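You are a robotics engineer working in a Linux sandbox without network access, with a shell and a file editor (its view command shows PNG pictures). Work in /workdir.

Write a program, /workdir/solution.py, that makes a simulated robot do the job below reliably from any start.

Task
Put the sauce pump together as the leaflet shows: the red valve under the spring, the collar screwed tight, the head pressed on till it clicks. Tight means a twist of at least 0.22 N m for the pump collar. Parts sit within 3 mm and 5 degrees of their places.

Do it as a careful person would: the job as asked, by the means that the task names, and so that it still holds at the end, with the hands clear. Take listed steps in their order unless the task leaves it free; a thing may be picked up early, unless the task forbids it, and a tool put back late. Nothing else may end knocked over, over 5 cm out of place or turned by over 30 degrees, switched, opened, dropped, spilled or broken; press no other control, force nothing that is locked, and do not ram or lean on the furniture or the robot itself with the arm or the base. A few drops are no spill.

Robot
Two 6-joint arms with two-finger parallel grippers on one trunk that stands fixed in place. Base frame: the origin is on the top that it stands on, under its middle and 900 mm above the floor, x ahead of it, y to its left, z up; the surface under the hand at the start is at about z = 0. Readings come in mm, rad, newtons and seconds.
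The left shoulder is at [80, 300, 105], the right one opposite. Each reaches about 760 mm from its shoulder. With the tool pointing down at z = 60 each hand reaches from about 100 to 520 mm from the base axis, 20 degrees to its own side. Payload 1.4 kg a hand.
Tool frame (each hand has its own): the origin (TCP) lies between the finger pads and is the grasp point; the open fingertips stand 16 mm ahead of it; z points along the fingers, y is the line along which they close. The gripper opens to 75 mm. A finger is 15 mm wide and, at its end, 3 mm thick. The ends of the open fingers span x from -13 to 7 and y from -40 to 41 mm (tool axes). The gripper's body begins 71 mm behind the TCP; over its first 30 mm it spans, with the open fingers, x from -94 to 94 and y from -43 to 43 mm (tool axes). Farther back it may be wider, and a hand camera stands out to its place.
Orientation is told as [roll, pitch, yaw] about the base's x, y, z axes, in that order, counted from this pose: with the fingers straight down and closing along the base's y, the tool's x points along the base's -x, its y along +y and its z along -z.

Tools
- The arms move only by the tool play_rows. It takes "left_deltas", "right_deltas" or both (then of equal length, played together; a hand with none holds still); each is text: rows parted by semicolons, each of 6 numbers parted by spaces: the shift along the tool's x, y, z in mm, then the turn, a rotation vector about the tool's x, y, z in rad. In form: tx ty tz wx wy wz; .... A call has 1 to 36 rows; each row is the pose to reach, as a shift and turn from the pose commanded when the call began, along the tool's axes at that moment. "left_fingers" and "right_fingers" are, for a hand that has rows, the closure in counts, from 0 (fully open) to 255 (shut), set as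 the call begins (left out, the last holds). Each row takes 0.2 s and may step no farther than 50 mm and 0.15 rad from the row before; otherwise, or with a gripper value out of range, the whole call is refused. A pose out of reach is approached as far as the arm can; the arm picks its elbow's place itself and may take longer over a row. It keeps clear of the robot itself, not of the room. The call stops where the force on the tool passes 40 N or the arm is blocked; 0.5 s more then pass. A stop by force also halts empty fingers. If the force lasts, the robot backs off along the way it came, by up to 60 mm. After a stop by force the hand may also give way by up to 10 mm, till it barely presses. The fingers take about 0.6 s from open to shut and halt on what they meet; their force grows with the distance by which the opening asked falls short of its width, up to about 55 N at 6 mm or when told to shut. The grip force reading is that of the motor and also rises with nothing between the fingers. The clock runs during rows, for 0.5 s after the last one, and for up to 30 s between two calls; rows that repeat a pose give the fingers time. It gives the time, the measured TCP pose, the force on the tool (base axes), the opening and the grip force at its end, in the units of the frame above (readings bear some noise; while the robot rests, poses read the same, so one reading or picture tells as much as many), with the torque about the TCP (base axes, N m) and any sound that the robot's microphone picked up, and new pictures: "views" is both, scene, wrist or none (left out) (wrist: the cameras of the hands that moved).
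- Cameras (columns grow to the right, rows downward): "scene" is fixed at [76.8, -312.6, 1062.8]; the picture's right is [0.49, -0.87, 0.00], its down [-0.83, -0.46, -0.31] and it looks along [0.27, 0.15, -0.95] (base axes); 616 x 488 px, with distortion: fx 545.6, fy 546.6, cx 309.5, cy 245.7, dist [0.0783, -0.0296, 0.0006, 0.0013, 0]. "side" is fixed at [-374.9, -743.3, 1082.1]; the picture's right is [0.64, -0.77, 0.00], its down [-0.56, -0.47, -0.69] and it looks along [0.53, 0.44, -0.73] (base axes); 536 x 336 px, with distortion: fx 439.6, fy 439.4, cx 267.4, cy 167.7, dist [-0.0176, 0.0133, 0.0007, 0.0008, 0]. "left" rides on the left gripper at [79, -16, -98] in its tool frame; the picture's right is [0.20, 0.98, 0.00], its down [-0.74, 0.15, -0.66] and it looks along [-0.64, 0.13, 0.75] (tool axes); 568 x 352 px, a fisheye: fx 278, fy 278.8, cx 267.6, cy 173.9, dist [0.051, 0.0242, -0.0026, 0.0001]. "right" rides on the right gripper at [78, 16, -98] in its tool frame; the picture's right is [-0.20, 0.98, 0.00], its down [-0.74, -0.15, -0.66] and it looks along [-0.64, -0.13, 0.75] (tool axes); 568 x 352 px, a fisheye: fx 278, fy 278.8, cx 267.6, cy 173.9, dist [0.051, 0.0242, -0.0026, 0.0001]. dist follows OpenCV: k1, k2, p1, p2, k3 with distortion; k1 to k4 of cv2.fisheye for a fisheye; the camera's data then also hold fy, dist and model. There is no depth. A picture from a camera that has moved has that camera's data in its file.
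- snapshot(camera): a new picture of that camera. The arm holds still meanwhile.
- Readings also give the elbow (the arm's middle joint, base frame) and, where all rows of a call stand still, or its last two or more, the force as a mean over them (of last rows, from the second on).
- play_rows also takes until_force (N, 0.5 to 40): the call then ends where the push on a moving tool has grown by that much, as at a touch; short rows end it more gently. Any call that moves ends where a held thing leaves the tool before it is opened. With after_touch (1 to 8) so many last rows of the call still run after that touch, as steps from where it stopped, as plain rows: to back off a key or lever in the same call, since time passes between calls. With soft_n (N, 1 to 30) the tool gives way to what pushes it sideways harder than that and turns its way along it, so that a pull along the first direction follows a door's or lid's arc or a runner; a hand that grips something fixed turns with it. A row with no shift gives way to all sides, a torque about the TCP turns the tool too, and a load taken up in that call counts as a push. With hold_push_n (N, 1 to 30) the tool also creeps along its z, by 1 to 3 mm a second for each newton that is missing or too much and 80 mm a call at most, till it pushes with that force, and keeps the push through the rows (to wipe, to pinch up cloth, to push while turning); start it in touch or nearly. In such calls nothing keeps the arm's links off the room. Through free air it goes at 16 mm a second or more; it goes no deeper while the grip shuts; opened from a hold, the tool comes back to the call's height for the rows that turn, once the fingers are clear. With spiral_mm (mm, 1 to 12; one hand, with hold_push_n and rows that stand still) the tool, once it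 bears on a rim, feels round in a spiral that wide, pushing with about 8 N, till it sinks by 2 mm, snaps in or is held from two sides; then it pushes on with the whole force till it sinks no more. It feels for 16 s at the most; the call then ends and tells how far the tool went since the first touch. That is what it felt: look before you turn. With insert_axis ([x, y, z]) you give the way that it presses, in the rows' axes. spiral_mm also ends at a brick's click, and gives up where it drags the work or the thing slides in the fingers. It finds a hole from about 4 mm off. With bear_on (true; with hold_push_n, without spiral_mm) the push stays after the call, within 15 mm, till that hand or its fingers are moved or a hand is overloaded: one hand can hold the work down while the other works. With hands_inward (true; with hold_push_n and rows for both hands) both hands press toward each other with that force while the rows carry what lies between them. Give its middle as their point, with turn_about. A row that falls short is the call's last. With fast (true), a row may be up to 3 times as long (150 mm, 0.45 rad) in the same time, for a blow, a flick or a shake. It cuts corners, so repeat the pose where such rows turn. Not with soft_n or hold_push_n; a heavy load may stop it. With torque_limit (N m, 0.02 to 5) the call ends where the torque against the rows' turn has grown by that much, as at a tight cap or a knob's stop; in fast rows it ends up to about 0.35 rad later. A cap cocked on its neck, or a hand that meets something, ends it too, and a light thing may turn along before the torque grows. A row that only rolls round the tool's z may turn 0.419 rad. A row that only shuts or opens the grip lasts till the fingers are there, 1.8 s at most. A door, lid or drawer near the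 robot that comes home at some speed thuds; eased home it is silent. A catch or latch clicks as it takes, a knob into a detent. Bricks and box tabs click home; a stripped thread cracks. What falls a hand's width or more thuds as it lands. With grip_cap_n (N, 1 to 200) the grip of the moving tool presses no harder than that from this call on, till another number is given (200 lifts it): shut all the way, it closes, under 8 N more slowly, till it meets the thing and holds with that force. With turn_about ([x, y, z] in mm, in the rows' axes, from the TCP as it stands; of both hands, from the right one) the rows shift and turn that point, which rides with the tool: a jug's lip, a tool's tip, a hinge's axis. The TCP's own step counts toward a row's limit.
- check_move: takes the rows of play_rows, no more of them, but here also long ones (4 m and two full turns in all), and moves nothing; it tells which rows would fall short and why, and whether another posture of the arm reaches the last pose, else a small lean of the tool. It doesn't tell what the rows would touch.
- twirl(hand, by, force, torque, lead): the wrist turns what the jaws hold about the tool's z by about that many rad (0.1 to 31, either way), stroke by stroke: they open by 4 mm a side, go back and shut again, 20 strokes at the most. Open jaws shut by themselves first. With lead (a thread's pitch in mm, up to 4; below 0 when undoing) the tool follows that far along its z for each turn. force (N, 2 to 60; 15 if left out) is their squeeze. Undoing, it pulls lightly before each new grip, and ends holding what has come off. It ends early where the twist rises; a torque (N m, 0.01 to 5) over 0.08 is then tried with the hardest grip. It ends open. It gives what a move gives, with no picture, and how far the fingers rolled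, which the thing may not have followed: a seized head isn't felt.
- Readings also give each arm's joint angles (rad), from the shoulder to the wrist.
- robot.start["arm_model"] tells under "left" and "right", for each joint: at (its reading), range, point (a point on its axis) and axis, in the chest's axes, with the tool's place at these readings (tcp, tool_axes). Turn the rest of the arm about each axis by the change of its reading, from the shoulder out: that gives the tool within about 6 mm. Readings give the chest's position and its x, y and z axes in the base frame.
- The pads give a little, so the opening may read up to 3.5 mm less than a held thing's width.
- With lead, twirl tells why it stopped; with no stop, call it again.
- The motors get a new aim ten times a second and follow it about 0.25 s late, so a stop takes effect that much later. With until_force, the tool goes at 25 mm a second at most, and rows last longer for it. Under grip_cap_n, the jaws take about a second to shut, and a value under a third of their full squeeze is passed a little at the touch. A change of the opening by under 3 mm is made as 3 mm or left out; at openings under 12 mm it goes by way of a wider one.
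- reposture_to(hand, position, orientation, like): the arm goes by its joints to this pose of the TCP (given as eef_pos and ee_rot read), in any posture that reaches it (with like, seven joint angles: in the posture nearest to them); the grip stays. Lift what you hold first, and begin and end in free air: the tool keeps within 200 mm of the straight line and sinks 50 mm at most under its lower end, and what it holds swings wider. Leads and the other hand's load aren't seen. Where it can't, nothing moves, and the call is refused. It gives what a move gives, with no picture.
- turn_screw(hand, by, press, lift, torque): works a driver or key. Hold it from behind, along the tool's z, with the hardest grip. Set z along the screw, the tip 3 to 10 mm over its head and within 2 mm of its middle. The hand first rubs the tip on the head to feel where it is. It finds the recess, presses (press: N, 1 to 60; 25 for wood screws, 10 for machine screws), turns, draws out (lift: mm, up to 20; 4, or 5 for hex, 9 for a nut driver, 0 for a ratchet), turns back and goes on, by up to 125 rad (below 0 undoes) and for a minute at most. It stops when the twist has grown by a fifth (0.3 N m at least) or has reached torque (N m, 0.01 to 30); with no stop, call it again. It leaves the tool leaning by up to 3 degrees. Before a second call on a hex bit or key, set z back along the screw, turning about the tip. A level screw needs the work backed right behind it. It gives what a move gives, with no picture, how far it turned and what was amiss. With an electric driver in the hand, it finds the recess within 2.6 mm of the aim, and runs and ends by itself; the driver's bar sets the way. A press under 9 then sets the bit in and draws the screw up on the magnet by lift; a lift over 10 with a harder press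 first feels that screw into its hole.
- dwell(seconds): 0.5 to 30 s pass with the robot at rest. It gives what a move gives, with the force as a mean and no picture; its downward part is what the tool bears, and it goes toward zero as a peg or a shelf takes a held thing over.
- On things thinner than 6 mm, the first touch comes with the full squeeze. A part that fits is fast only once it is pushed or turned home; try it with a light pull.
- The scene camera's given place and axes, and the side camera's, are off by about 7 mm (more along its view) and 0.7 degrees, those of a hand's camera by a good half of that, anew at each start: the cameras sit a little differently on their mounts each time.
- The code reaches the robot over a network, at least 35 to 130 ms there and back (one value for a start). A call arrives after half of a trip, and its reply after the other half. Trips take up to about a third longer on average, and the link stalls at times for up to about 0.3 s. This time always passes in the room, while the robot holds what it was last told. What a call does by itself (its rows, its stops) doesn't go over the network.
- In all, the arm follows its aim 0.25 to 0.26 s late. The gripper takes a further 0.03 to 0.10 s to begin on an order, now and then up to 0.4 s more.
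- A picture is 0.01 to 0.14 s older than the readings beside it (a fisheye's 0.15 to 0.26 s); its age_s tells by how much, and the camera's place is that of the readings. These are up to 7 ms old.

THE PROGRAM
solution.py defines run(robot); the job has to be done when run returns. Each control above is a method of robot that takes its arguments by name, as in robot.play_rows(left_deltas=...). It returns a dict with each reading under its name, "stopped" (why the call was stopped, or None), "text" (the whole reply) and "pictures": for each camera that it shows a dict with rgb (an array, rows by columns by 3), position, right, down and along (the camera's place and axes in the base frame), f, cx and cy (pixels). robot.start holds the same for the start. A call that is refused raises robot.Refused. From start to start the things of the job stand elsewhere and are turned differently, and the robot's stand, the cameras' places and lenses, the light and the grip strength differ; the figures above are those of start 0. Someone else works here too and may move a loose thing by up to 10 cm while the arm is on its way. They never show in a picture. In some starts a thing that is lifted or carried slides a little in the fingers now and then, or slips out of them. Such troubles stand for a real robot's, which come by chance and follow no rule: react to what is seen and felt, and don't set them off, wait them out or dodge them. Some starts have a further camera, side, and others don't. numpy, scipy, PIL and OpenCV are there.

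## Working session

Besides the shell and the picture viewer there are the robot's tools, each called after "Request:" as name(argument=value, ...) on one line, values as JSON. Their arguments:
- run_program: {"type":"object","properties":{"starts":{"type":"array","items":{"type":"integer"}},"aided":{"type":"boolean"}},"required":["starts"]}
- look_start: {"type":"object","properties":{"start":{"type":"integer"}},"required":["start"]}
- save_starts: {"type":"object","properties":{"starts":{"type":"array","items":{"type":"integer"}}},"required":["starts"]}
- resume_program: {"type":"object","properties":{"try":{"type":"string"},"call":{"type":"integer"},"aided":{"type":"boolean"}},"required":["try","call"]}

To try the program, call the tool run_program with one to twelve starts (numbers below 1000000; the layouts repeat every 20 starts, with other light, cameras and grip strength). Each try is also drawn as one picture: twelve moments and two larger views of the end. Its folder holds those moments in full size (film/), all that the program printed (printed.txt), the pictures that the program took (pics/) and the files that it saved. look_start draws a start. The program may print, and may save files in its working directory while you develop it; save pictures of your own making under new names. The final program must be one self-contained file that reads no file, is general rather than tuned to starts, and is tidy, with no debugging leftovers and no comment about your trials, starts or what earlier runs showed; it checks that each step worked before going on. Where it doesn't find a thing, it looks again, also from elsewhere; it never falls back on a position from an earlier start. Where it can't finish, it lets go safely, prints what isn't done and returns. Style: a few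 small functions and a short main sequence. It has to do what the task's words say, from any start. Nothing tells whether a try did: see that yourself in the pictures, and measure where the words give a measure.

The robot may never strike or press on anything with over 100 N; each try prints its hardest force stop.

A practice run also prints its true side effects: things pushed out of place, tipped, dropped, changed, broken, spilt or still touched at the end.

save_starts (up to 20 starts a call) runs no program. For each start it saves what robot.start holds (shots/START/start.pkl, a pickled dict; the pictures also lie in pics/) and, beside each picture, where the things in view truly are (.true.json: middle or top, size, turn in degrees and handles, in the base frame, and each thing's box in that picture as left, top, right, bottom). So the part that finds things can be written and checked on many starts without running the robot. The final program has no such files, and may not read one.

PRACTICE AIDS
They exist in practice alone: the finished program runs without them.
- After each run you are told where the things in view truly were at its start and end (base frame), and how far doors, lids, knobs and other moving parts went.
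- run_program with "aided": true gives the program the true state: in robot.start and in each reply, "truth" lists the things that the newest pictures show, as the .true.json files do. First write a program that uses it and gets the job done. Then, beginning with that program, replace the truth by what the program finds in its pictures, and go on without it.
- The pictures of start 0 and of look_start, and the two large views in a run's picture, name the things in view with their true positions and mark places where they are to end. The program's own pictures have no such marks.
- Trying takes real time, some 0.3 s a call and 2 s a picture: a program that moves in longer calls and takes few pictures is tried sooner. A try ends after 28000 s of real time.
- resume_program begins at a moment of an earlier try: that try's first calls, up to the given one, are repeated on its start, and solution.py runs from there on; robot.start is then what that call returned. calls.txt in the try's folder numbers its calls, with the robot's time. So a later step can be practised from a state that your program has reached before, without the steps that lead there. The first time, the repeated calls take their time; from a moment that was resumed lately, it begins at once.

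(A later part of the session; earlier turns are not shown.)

```bash
cd /workdir; ls runs | tail -3; cp -r src old/src040; cat src/c_see.py src/e_plan.py
```

```text
039_start113
039_start118
039_start119
# ---------------------------------------------------------------- seeing

ANY = (-9, -8, 8, 9)
COLOURS = {  # for warmth, pinkness and brightness: where the likeness begins, is full, is still full, and ends
    "blue": ((-9, -8, -0.35, 0), ANY, ANY),
    "cream": ((0, 0.15, 0.44, 0.56), (-0.36, -0.24, -0.06, 0.03), (-0.9, -0.4, 8, 9)),
    "pale": ((-0.35, -0.1, 0.42, 0.56), (-0.36, -0.24, 0.06, 0.15), (-0.9, -0.4, 8, 9)),
    "white": ((-0.25, -0.03, 0.15, 0.33), (-0.2, -0.09, 0.02, 0.12), (-0.5, -0.05, 8, 9)),
    "red": (ANY, (0.2, 0.55, 8, 9), ANY),
    "yellow": (ANY, (-9, -8, -0.45, -0.22), ANY),
    "brown": ((0.03, 0.25, 8, 9), (-0.05, 0.06, 0.35, 0.55), (-9, -8, 0.1, 0.5)),
    "black": ((-0.42, -0.15, 0.17, 0.42), (-0.22, -0.09, 0.07, 0.17), (-9, -8, -0.25, 0.2)),
    "coil": ((-9, -8, 0.35, 0.7), (-0.3, -0.15, 0.08, 0.2), ANY),
    "hole": (ANY, ANY, (-9, -8, -2.5, 0.8)),
    "steel": (ANY, ANY, ANY)}
STEPS = {"coil": 0.6, "hole": 0.12}  # these are told by a fall of their likeness across the edge


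def ramp(value, low, high):
    return np.clip((value - low) / (high - low), 0, 1)


def blur(image, width):
    return cv2.GaussianBlur(image.astype(np.float32), (0, 0), width)


def likeness(view, colour):
    """For each pixel, from 0 to 1, how well it could be a surface of that colour; a coil is told by its glitter."""
    if colour not in view.maps:
        balanced = blur(view.picture["rgb"] * view.balance, 2.5 if colour == "coil" else 0.7)
        red, green, blue = np.moveaxis(np.log((balanced + 8) / 128), -1, 0)
        shares = [np.interp(measure, knots, (0, 1, 1, 0))
                  for measure, knots in zip((red - blue, red + blue - 2 * green, green), COLOURS[colour])]
        if colour == "coil":
            grey = blur(np.sqrt(view.picture["rgb"].mean(2) / 255), 0.5)
            closed, opened = (cv2.morphologyEx(grey, kind, np.ones((7, 7))) for kind in (cv2.MORPH_CLOSE, cv2.MORPH_OPEN))
            glitter = blur(closed - opened, 1)
            shares.append(ramp(glitter + cv2.morphologyEx(glitter, cv2.MORPH_OPEN, np.ones((6, 6))), 0.04, 0.26))
        view.maps[colour] = np.prod(shares, axis=0).astype(np.float32)
    return view.maps[colour]


def shown(view, points, covers):
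    """Whether the points lie in the picture with none of the covers before them."""
    pixels, (rows, columns, _) = view.project(points), view.picture["rgb"].shape
    inside = (pixels > 3).all(-1) & (pixels < [columns - 4, rows - 4]).all(-1)
    for cover in covers + hands(view):
        inside[inside] = ~cover.hides(place(view.pose), points[inside])
    return inside


@dataclass
class Edges:
    """Points of a thing's outline in one picture: their places in the thing's frame, their pixels and outward normals,
    the length of outline that each stands for, and from 0 to 1 how much the picture looks like that edge at OFFSETS."""
    local: np.ndarray
    pixels: np.ndarray
    normals: np.ndarray
    lengths: np.ndarray
    signs: np.ndarray

    def moves(self, view, pose, camera=None):
        """By how many pixels each point moves outwards when the thing takes this pose."""
        return ((view.project(apply(pose, self.local), camera) - self.pixels) * self.normals).sum(-1)


def edge_signs(view, colour, pixels, normals, offsets):
    lines, beside = pixels[:, None] + offsets[:, None] * normals[:, None], normals[:, None, ::-1] * [1, -1]
    inside, outside = (sample(likeness(view, colour), lines + k * normals[:, None]) for k in (-2, 2))
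    gate = ramp(inside - outside, 0, STEPS[colour]) if colour in STEPS else inside * (1 - 0.6 * outside)
    image = likeness(view, colour) if colour == "coil" else view.linear
    profiles = sum(sample(image, lines + k * beside) for k in (-1, 0, 1)).reshape(*inside.shape, -1) / 3
    change = norm(np.gradient(profiles, 0.5, axis=1), axis=-1) / (norm(profiles, axis=-1) + 0.3)
    crest = cv2.dilate(np.nan_to_num(change), np.ones((1, 7)))
    return np.nan_to_num(gate * (change / (crest + 1e-6)) ** 2 * crest / (crest + 0.025))


def find_edges(view, thing, covers, offsets):
    found = [(np.zeros((0, 3)), np.zeros((0, 2)), np.zeros((0, 2)), np.zeros(0), np.zeros((0, len(offsets))))]
    for colour, local, outwards, along in thing.outline(place(view.pose)):
        points, outwards, along = apply(thing.pose, local), outwards @ thing.pose[:3, :3].T, along @ thing.pose[:3, :3].T
        kept = shown(view, points, covers) & shown(view, points + 1.5 * unit(outwards), covers)
        if kept.any():
            pixels, normals = pixels_across(view, points[kept], outwards[kept], unit(along[kept]))
            lengths = norm(view.project((points + along)[kept]) - pixels, axis=1)
            found.append((local[kept], pixels, normals, lengths, edge_signs(view, colour, pixels, normals, offsets)))
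    return Edges(*map(np.concatenate, zip(*found)))


def fit(views, thing, freedoms, covers, scales=(1, 0.3), slack=0.6):
    """The pose near the thing's own in which its outline best lies on edges in the pictures, and what share of it does.

    Each freedom is a row of shift and turn, in the thing's frame, by about which the pose may be off;
    the pictures may disagree by about slack mm."""
    random, best = np.random.default_rng(0), np.zeros(len(freedoms))
    for scale in scales:
        if not views:
            return thing.pose, 0.0
        poses = thing.pose @ from_row((best + 0.01 * np.eye(len(best) + 1, len(best), -1)) @ freedoms)
        nearest = min(norm(place(view.pose) - place(poses[0])) / view.picture["f"] for view in views)
        spread = max(norm(to_row(from_row(freedoms))[:, :3], axis=1).max(), 40 * abs(freedoms[:, 3:]).max())
        count = int(np.clip(5 * scale * spread / nearest, 10, 160))
        edges = [find_edges(view, thing.at(poses[0]), covers, np.arange(-count, count + 1) / 2) for view in views]
        slopes = 200 * np.hstack([edge.moves(view, poses[1:]) for edge, view in zip(edges, views)]).astype(np.float32)
        lengths, signs = np.hstack([edge.lengths for edge in edges]), np.vstack([edge.signs for edge in edges])
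        if lengths.sum() < 20:
            return poses[0], 0.0
        steps, middles = np.zeros((1, len(best))), np.arange(len(signs)) * signs.shape[1] + count + 0.5
        for noise in scale * 0.55 ** np.arange(7):
            width = max(0.25 * noise * np.median(norm(slopes, axis=0)), slack / nearest)
            soft = cv2.GaussianBlur(cv2.dilate(signs, np.ones((1, 2 * int(width) + 1))), (0, 1), width + 0.3)
            tries = steps[random.integers(len(steps), size=500)] + noise * random.normal(size=(500, len(best)))
            tries = np.vstack([steps, tries])
            totals = soft.take((middles + np.clip(tries.astype(np.float32) @ slopes, -count, count)).astype(int)) @ lengths
            order = np.argsort(1.5 * ((best + tries) ** 2).sum(1) - totals)[:15]
            steps = tries[order]
        best = best + steps[0]
    return thing.pose @ from_row(best @ freedoms), totals[order[0]] / (lengths.sum() + 30)


def freedoms(shifts, turns, pivot=0 * Z, axes=np.eye(3)):
    """Shifts along three axes and turns about them in degrees, with the turns about the pivot; all in a thing's frame."""
    turned = np.array(turns)[:, None] * DEG * axes
    rows = np.block([[np.array(shifts)[:, None] * axes, 0 * axes], [np.cross(pivot, turned), turned]])
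    return rows[rows.any(1)]


def glimpse(view, thing, point, covers, reach=3.0, sway=0.0):
    """The pose of a thing as this one picture shows it, and how well it fits; it may sway about a point of its own."""
    ray = unit(place(thing.pose @ shift(point)) - place(view.pose))
    across = unit(np.cross(Z, ray))
    axes = np.array([across, np.cross(ray, across), ray]) @ thing.pose[:3, :3]
    square = thing.name in ("crock", "lid")
    loose = np.vstack([freedoms((reach, reach, 1 + square), (0, 0, sway), point, axes), freedoms(0 * Z, 1.5 * square * Z, point)])
    return fit([view], thing, loose, covers, (1, 0.4, 0.15), 0.2)


def cross_sights(views, points):
    """The place that each view shows at its point. Up and down in the pictures count little, as ends show less exactly than sides."""
    rays = unit(np.array(points) - [place(view.pose) for view in views])
    across = unit(np.cross(Z, rays))
    rows = np.vstack([across, 0.12 * np.cross(rays, across), 0.04 * rays])
    return np.linalg.lstsq(rows, (rows * np.tile(points, (3, 1))).sum(1), rcond=None)[0]


def find_board(scene):
    points = np.transpose(grid(np.arange(50, 650, 5), np.arange(-650, 650, 5), [BOARD_TOP]))
    blue = np.nan_to_num(sample(likeness(scene, "blue"), scene.project(points))).reshape(120, -1)
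    middle = points[cv2.blur(blue, (124, 52), borderType=cv2.BORDER_CONSTANT).argmax()]
    board = Thing("board", BOARD, shift(middle * [1, 1, 0]))
    pose, score = fit([scene], board, freedoms((25, 25, 15), (0, 0, 3)), [])
    if score < 0.15:
        raise Trouble("the board is not in sight")
    return board.at(shift(-pose[2, 3] * Z) @ pose)


def resting(part, pose, board):
    """The pose, raised or lowered until the part just lies on the board or the top."""
    points = apply(pose, np.vstack([solid.skin for solid in part.solids]))
    floor = BOARD_TOP * (board.distance(points * [1, 1, 0] + 6 * Z) < 0)
    return shift((floor - points[:, 2]).max() * Z) @ pose


def likely_places(views, part, board, covers):
    """Where over the board and beside it the pictures agree on the part's colour, the best first."""
    body, step = part.solids[0], 4
    size = np.ptp(body.corners, axis=0)
    flat = apply(board.pose, np.transpose(grid(np.arange(-220, 210, step), np.arange(-400, 400, step), [0])))
    votes = []
    for height in np.linspace(size.min() / 2, BOARD_TOP + body.centre[2], 3):
        points = flat + height * Z
        seen = np.array([shown(view, points, covers) / norm(points - place(view.pose), axis=1) for view in views])
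        likes = np.nan_to_num([sample(likeness(view, body.colour), view.project(points)) for view in views])
        share = ((seen * likes).sum(0) / (seen.sum(0) + 0.002)).reshape(-1, 200)
        votes.append(blur(share ** 2, size[0] / 5 / step) - 0.7 * blur(share ** 2, size[0] / step))
    votes = np.max(votes, axis=0)
    peaks = ((votes == cv2.dilate(votes, np.ones((int(size[0] / step) | 1,) * 2))) & (votes > 0.02)).ravel()
    for cover in covers:
        peaks[peaks] = cover.distance(flat[peaks] + (BOARD_TOP + 7) * Z) > 4
    order = np.argsort(-votes.ravel()[peaks])
    return flat[peaks][order], votes.ravel()[peaks][order]


def best_views(views, point, covers, count):
    seeing = [view for view in views if shown(view, point[None], covers)[0]]
    return sorted(seeing, key=lambda view: norm(place(view.pose) - point) / view.picture["f"])[:count]


def ways_to_lie(part, point, board):
    """Poses in which a part may rest about here: upright, tipped over the board's rim, or on its side."""
    around = np.arange(12) * 30 * DEG
    spins = turn(Z, around[:3] if part.name in ("crock", "lid") else around if part.name == "head" else around[:1])
    turns, size = [spins], np.ptp(part.solids[0].corners, axis=0)
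    rim, ahead, left = board.distance(point + np.array([0 * X, X, Y]) + 6 * Z)
    if size[0] < 60 and size[2] < 30 and -8 < rim < size[0] / 2:
        turns.append(turn(unit(np.array([rim - left, ahead - rim, 0])), 24 * DEG) @ spins)
    if part.turns == 24:
        turns.append(turn(Z, around[:6] if part.reversible else around) @ turn(Y, (72 if size[2] > 60 else 90) * DEG))
    return [resting(part, shift(point) @ turned @ shift(-part.solids[0].centre), board) for turned in np.vstack(turns)]


def refit(views, part, pose, board, covers, reach=4.0):
    """Fits a part's pose to the nearest pictures; it is taken to lie flat unless it fits much better aslant."""
    views, covers = best_views(views, place(pose @ shift(part.middle)), covers, 8), covers + [board]
    pose, score = fit(views, part.at(pose), freedoms([reach] * 3, (8, 8, 8 * (part.turns < 24)), part.middle), covers)
    level = turn(unit(np.cross(Z, pose[:3, 2])) @ pose[:3, :3], -wrap(tilt(pose), 90 * DEG))
    flat = resting(part, pose @ shift(part.middle) @ level @ shift(-part.middle), board)
    spin = 5 * (part.turns < 24 or abs(flat[2, 2]) < 0.5)
    flat, flat_score = fit(views, part.at(flat), freedoms((reach / 2, reach / 2, 1), spin * Z, part.middle, flat[:3, :3]), covers)
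    return (flat, flat_score) if flat_score > 0.88 * score else (pose, 0.88 * score)


def find(views, part, board, covers):
    """Poses that the part may be in, each with how well it fits, the best first."""
    size = np.ptp(part.solids[0].corners, axis=0)
    places, votes = likely_places(views, part, board, covers)
    loose, found = freedoms(np.clip(size / 4, 4, 25), (10, 10, 15 * (part.turns < 24)), part.middle), []
    for point, vote in zip(places[:8], votes):
        if vote < 0.25 * votes[0] or any(score > 0.47 for _, score in found):
            break
        near = best_views(views, point + (BOARD_TOP + part.middle[2]) * Z, covers, 5)
        rough = [fit(near, part.at(pose), loose, covers + [board], (1, 0.4)) for pose in ways_to_lie(part, point, board)]
        fine = [refit(views, part, pose, board, covers, size.max() / 20 + 2) for pose, _ in best_first(rough)[:2]]
        found.append(best_first(fine)[0])
    return best_first(found)


def find_near(views, part, poses, covers):
    """The best fit of a part near any of these poses."""
    loose = freedoms((2, 2, 4), (4, 4, 10 * (part.turns < 24)), part.middle)
    return best_first([fit(best_views(views, place(pose @ shift(part.length * Z)), covers, 6), part.at(pose), loose, covers)
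                       for pose in poses])[0]


def best_first(fits):
    return sorted(fits, key=lambda result: -result[1])


def label_shares(views, crock, covers):
    """For each of the crock's four sides, how much of a dark label's border the pictures show there; NaN if they cannot."""
    around = unit(np.transpose(grid([0], np.linspace(-1, 1, 12), np.linspace(-1, 1, 12))))
    border, shares = around / abs(around).max(1, keepdims=True), []
    for side in crock.pose @ turn(Z, np.arange(4) * 90 * DEG):
        inner, outer = (apply(side, [57, 0, 53] + border * size) for size in ([0, 30, 18], [0, 44, 32]))
        steps = [np.zeros(0)]
        for view in (view for view in views if unit(place(view.pose) - place(side @ shift(53 * Z))) @ side[:3, 0] > 0.3):
            inside, outside = (sample(blur(view.picture["rgb"][..., 1], 0.7), view.project(points)) for points in (inner, outer))
            steps.append(ramp(outside / (inside + 1), 1.15, 1.5)[shown(view, inner, covers) & shown(view, outer, covers)])
        shares.append(np.hstack(steps).mean() if len(np.hstack(steps)) > 70 else np.nan)
    return np.array(shares)
# ---------------------------------------------------------------- planning

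TIGHT = 0.42  # the twist that is given to the collar, in N m
BACK_OFF, LIFT, SPARE = 55.0, 35.0, 18.0  # the way in along the fingers, the way up, and the opening beyond a part's width
HOVER = 5.0  # how high over a rim a part is lined up with it
SPINS = turn(Z, np.arange(0, 360, 15) * DEG)


@dataclass
class Grasps:
    """Ways to hold a part, as arrays over heading and kind: the tool in the part's frame, the width held, and merit."""
    tools: np.ndarray
    widths: np.ndarray
    merits: np.ndarray


@cache
def grasps_of(part):
    """Across the part's axis at each of its grips and at any lean, and by its two ends."""
    kinds = [(height, width, lean, 0, rank) for rank, (height, width) in enumerate(part.grips) for lean in range(-145, 146, 10)]
    kinds += [(part.middle[2], part.length, 90, roll, 4) for roll in (-90, 90) if part.length < 50]
    height, width, lean, roll, rank = np.array(kinds, float).T
    tools = SPINS[:, None] @ tool_pose(height[:, None] * Z, 0, lean * DEG, roll * DEG) @ shift(-PINCH)
    widths = np.tile(width, (len(SPINS), 1))
    unlike = len(SPINS) // part.turns
    gaps = clearance(hand(tools[:unlike].reshape(-1, 4, 4), widths[:unlike].reshape(-1, 1) + 3), [part.at(np.eye(4))], 1.0)
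    return Grasps(tools, widths, np.where(np.resize(gaps, widths.shape) > 0.7, -rank, -np.inf))


def ease(arm, stations, wanted, obstacles):
    """How comfortably the arm takes all stations, each a pair of tool poses and openings; -inf where it cannot."""
    joints = [arm.model.solve(tools[wanted]) for tools, _ in stations]
    slack = np.min([room(q) for q in joints], axis=0)
    gaps = np.where(slack > 0.04, 10.0, 0)
    for q, (_, openings) in zip(joints, stations):
        open_ = gaps > 3
        if open_.any():
            movers = limbs(arm, q[open_], np.minimum(openings[wanted][open_, None], 75))
            gaps[open_] = np.minimum(gaps[open_], clearance(movers, obstacles, 10.0))
    scores = np.full(wanted.shape, -np.inf)
    scores[wanted] = np.where(gaps > 3, np.minimum(slack, 0.3) / 0.1 + gaps / 2, -np.inf)
    return scores


def ease_at_rest(arms, pose, grasps, obstacles):
    """For each arm and grasp: the ease of taking a part up from this pose, or of setting it down there."""
    tools, opening = pose @ grasps.tools, grasps.widths + SPARE
    stations = [(tools, opening), (tools @ shift(-0.4 * BACK_OFF * Z), opening), (tools @ shift(-BACK_OFF * Z), opening + 75),
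                (shift(LIFT * Z) @ tools, grasps.widths)]
    lean = np.pi - tilt(tools)
    wanted = np.isfinite(grasps.merits).any(0) & (lean < 50 * DEG + place(tools)[..., 2] / 150)
    return np.array([ease(arm, stations, wanted, obstacles) - abs(lean - 20 * DEG) / (30 * DEG) for arm in arms])


def lowest_hold(part, tools):
    """How far down on the pump the part can be carried, with the tool held like this in the part's frame."""
    fingertips = apply(tools, FINGER[:6])[..., 2].min(-1)
    return np.maximum(part.seat, (part.mouth if part.peg else part.seat) + 1.5 - fingertips)


def arrival(part):
    """The height on the pump to which a part is brought before it is looked at."""
    return part.mouth + 16 + part.gates[0].blocked / 2


def ease_at_pump(arms, part, crock, grasps, obstacles):
    """The same for putting it on the pump; it is better if the hand's camera sees what the part goes into."""
    height, lean = lowest_hold(part, grasps.tools), np.pi - tilt(grasps.tools)
    low, high = crock @ shift(height[..., None] * Z) @ grasps.tools, crock @ shift(arrival(part) * Z) @ grasps.tools
    opening = grasps.widths + SPARE
    stations = [(low, opening), (high, grasps.widths), (low @ shift(-BACK_OFF * Z), opening)]
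    wanted = np.isfinite(grasps.merits) & (height <= part.free) & (lean < 110 * DEG) & (abs(grasps.tools[..., 2, 1]) < 0.5)
    below = place(inv(grasps.tools @ arms[0].model.mount) @ shift(-12 * Z))
    unseen = ramp(abs(np.arctan2(below[..., 1], below[..., 2])), 28 * DEG, 36 * DEG)
    merits = -abs(lean - 20 * DEG) / (20 * DEG) - (grasps.tools[..., 2, 0] < 0) - 4 * unseen
    return np.array([ease(arm, stations, wanted, obstacles) + merits for arm in arms])


def spun(eases):
    """The eases for each of the SPINS that the part may be given."""
    return np.array([np.roll(eases, -k, -2) for k in range(len(SPINS))])


def same_poses(part, pose):
    return [pose] + part.reversible * [pose @ shift(2 * part.middle) @ turn(X, np.pi)]


@dataclass
class Carry:
    """One taking up and setting down: the part as it lies and as it is to lie, and the tool in its frame."""
    score: float
    arm: Arm
    start: np.ndarray
    end: np.ndarray
    tool: np.ndarray
    width: float


def best_carry(arms, grasps, starts, taking, ends, putting):
    """Taking and putting hold the eases at each of the starts and ends."""
    scores = np.array(taking)[:, None] + putting + grasps.merits
    start, end, arm, *grasp = np.unravel_index(scores.argmax(), scores.shape)
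    return Carry(scores.max(), arms[arm], starts[start], ends[end], grasps.tools[tuple(grasp)], grasps.widths[tuple(grasp)])


def stops_at(spot, arms, part, board, grasps, obstacles):
    """Ways to leave a part at a spot: upright, tipped so that it falls upright, or on its side.

    For each: its poses over all spins, the ease of putting it so, and of taking it up again."""
    def eases(way):
        pose = resting(part, shift(spot) @ way @ shift(-part.middle), board)
        fits = clearance([part.at(pose @ SPINS)], obstacles) > 1
        return pose @ SPINS, spun(ease_at_rest(arms, pose, grasps, obstacles)) + np.where(fits, 0, -np.inf)[:, None, None, None]

    poses, upright = eases(np.eye(4))
    stops = [(poses, upright + 6, upright)]
    for spin in SPINS[::3]:
        if part.length < 30:
            stops.append((*eases(spin @ turn(Y, 30 * DEG) @ inv(spin)), upright))
        if part.name != "lid":
            poses, lying = eases(spin @ turn(Y, -90 * DEG))
            stops.append((poses, lying - 2, lying))
    return stops


def free_spots(part, board, things):
    """Places on the board with room all round for the part and a hand, the roomiest first."""
    spots = apply(board.pose, np.transpose(grid(np.arange(-80, 81, 20), np.arange(-250, 251, 25), [BOARD_TOP])))
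    gaps = np.min([thing.distance(spots + 14 * Z) for thing in things if thing.name not in ("top", "board")], axis=0)
    gaps, chosen = np.minimum(gaps, 90) - norm(spots - place(part.pose), axis=1) / 20, []
    for spot in spots[np.argsort(-gaps)]:
        if all(norm(spot - other) > 90 for other in chosen):
            chosen.append(spot)
    return chosen[:3]


def axis_grasps(arms, crock, heights, opening, obstacles):
    """For each arm and lean: the tool poses all round the pump at the first height, and its ease at all heights."""
    for arm, lean in itertools.product(arms, (15, 22, 30)):
        tools = [crock @ tool_pose(height * Z, np.arange(72) * 5 * DEG, lean * DEG) @ shift(-PINCH) for height in heights]
        stations = [(poses, np.full(72, opening)) for poses in (*tools, tools[0] @ shift(-BACK_OFF * Z))]
        yield arm, tools[0], ease(arm, stations, np.ones(72, bool), obstacles)


def route(arm, goal, obstacles):
    """Joints to pass on a free way to the goal: straight, or raised at the shoulder, or by ever wider detours."""
    def gaps(path):
        movers = limbs(arm, path, arm.opening())
        if arm.load:
            movers.append(arm.load.at(arm.model.tool(path) @ arm.hold))
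        return clearance(movers, obstacles, 20.0)

    def free(a, b):
        path = arm.between(a, b, 12)
        from_ends = norm(place(arm.model.tool(path))[:, None] - place(arm.model.tool(ends)), axis=-1)
        return room(b) > 0.02 and (gaps(path) >= np.minimum((at_ends - 3 + 0.1 * from_ends).min(1), 14)).all()

    ends, random = np.array([arm.joints(), goal]), np.random.default_rng(0)
    at_ends, trees = gaps(ends), [[[ends[0]]], [[goal]]]
    if free(*ends):
        return [goal]
    for attempt in range(240):
        own, other = trees[attempt % 2], trees[1 - attempt % 2]
        way = own[random.integers(len(own)) * (attempt > 20)]
        stop = way[-1] - min(0.12 * (attempt // 2 + 1), 0.6) * np.eye(6)[1] if attempt < 10 else \
            way[-1] + random.normal([0, -0.2, 0, 0, 0, 0], 0.3)
        if free(way[-1], stop):
            own.append(way + [stop])
            for rest in sorted(other, key=lambda rest: norm(rest[-1] - stop))[:3]:
                if free(stop, rest[-1]):
                    return (own[-1] + rest[::-1])[::1 - 2 * (attempt % 2)][1:]
    raise Trouble(f"the {arm.name} arm has no free way")


def lookouts(arm, target, distances, aside):
    """Joints from which the arm's camera sees a point just beyond its fingertips, or that far to their side; with the camera's places."""
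    heading, lean, roll, distance = grid(np.arange(0, 360, 12) * DEG, np.arange(5, 70, 10) * DEG,
                                         np.arange(-100, 101, 50) * DEG, distances)
    eye = place(arm.model.mount)
    joints = arm.model.solve(tool_pose(target, heading, lean, roll) @ shift(-eye - distance[:, None] * unit(55 * Z + aside * Y - eye)))
    joints = joints[room(joints) > 0.08]
    return joints, place(arm.model.tool(joints) @ arm.model.mount)
```

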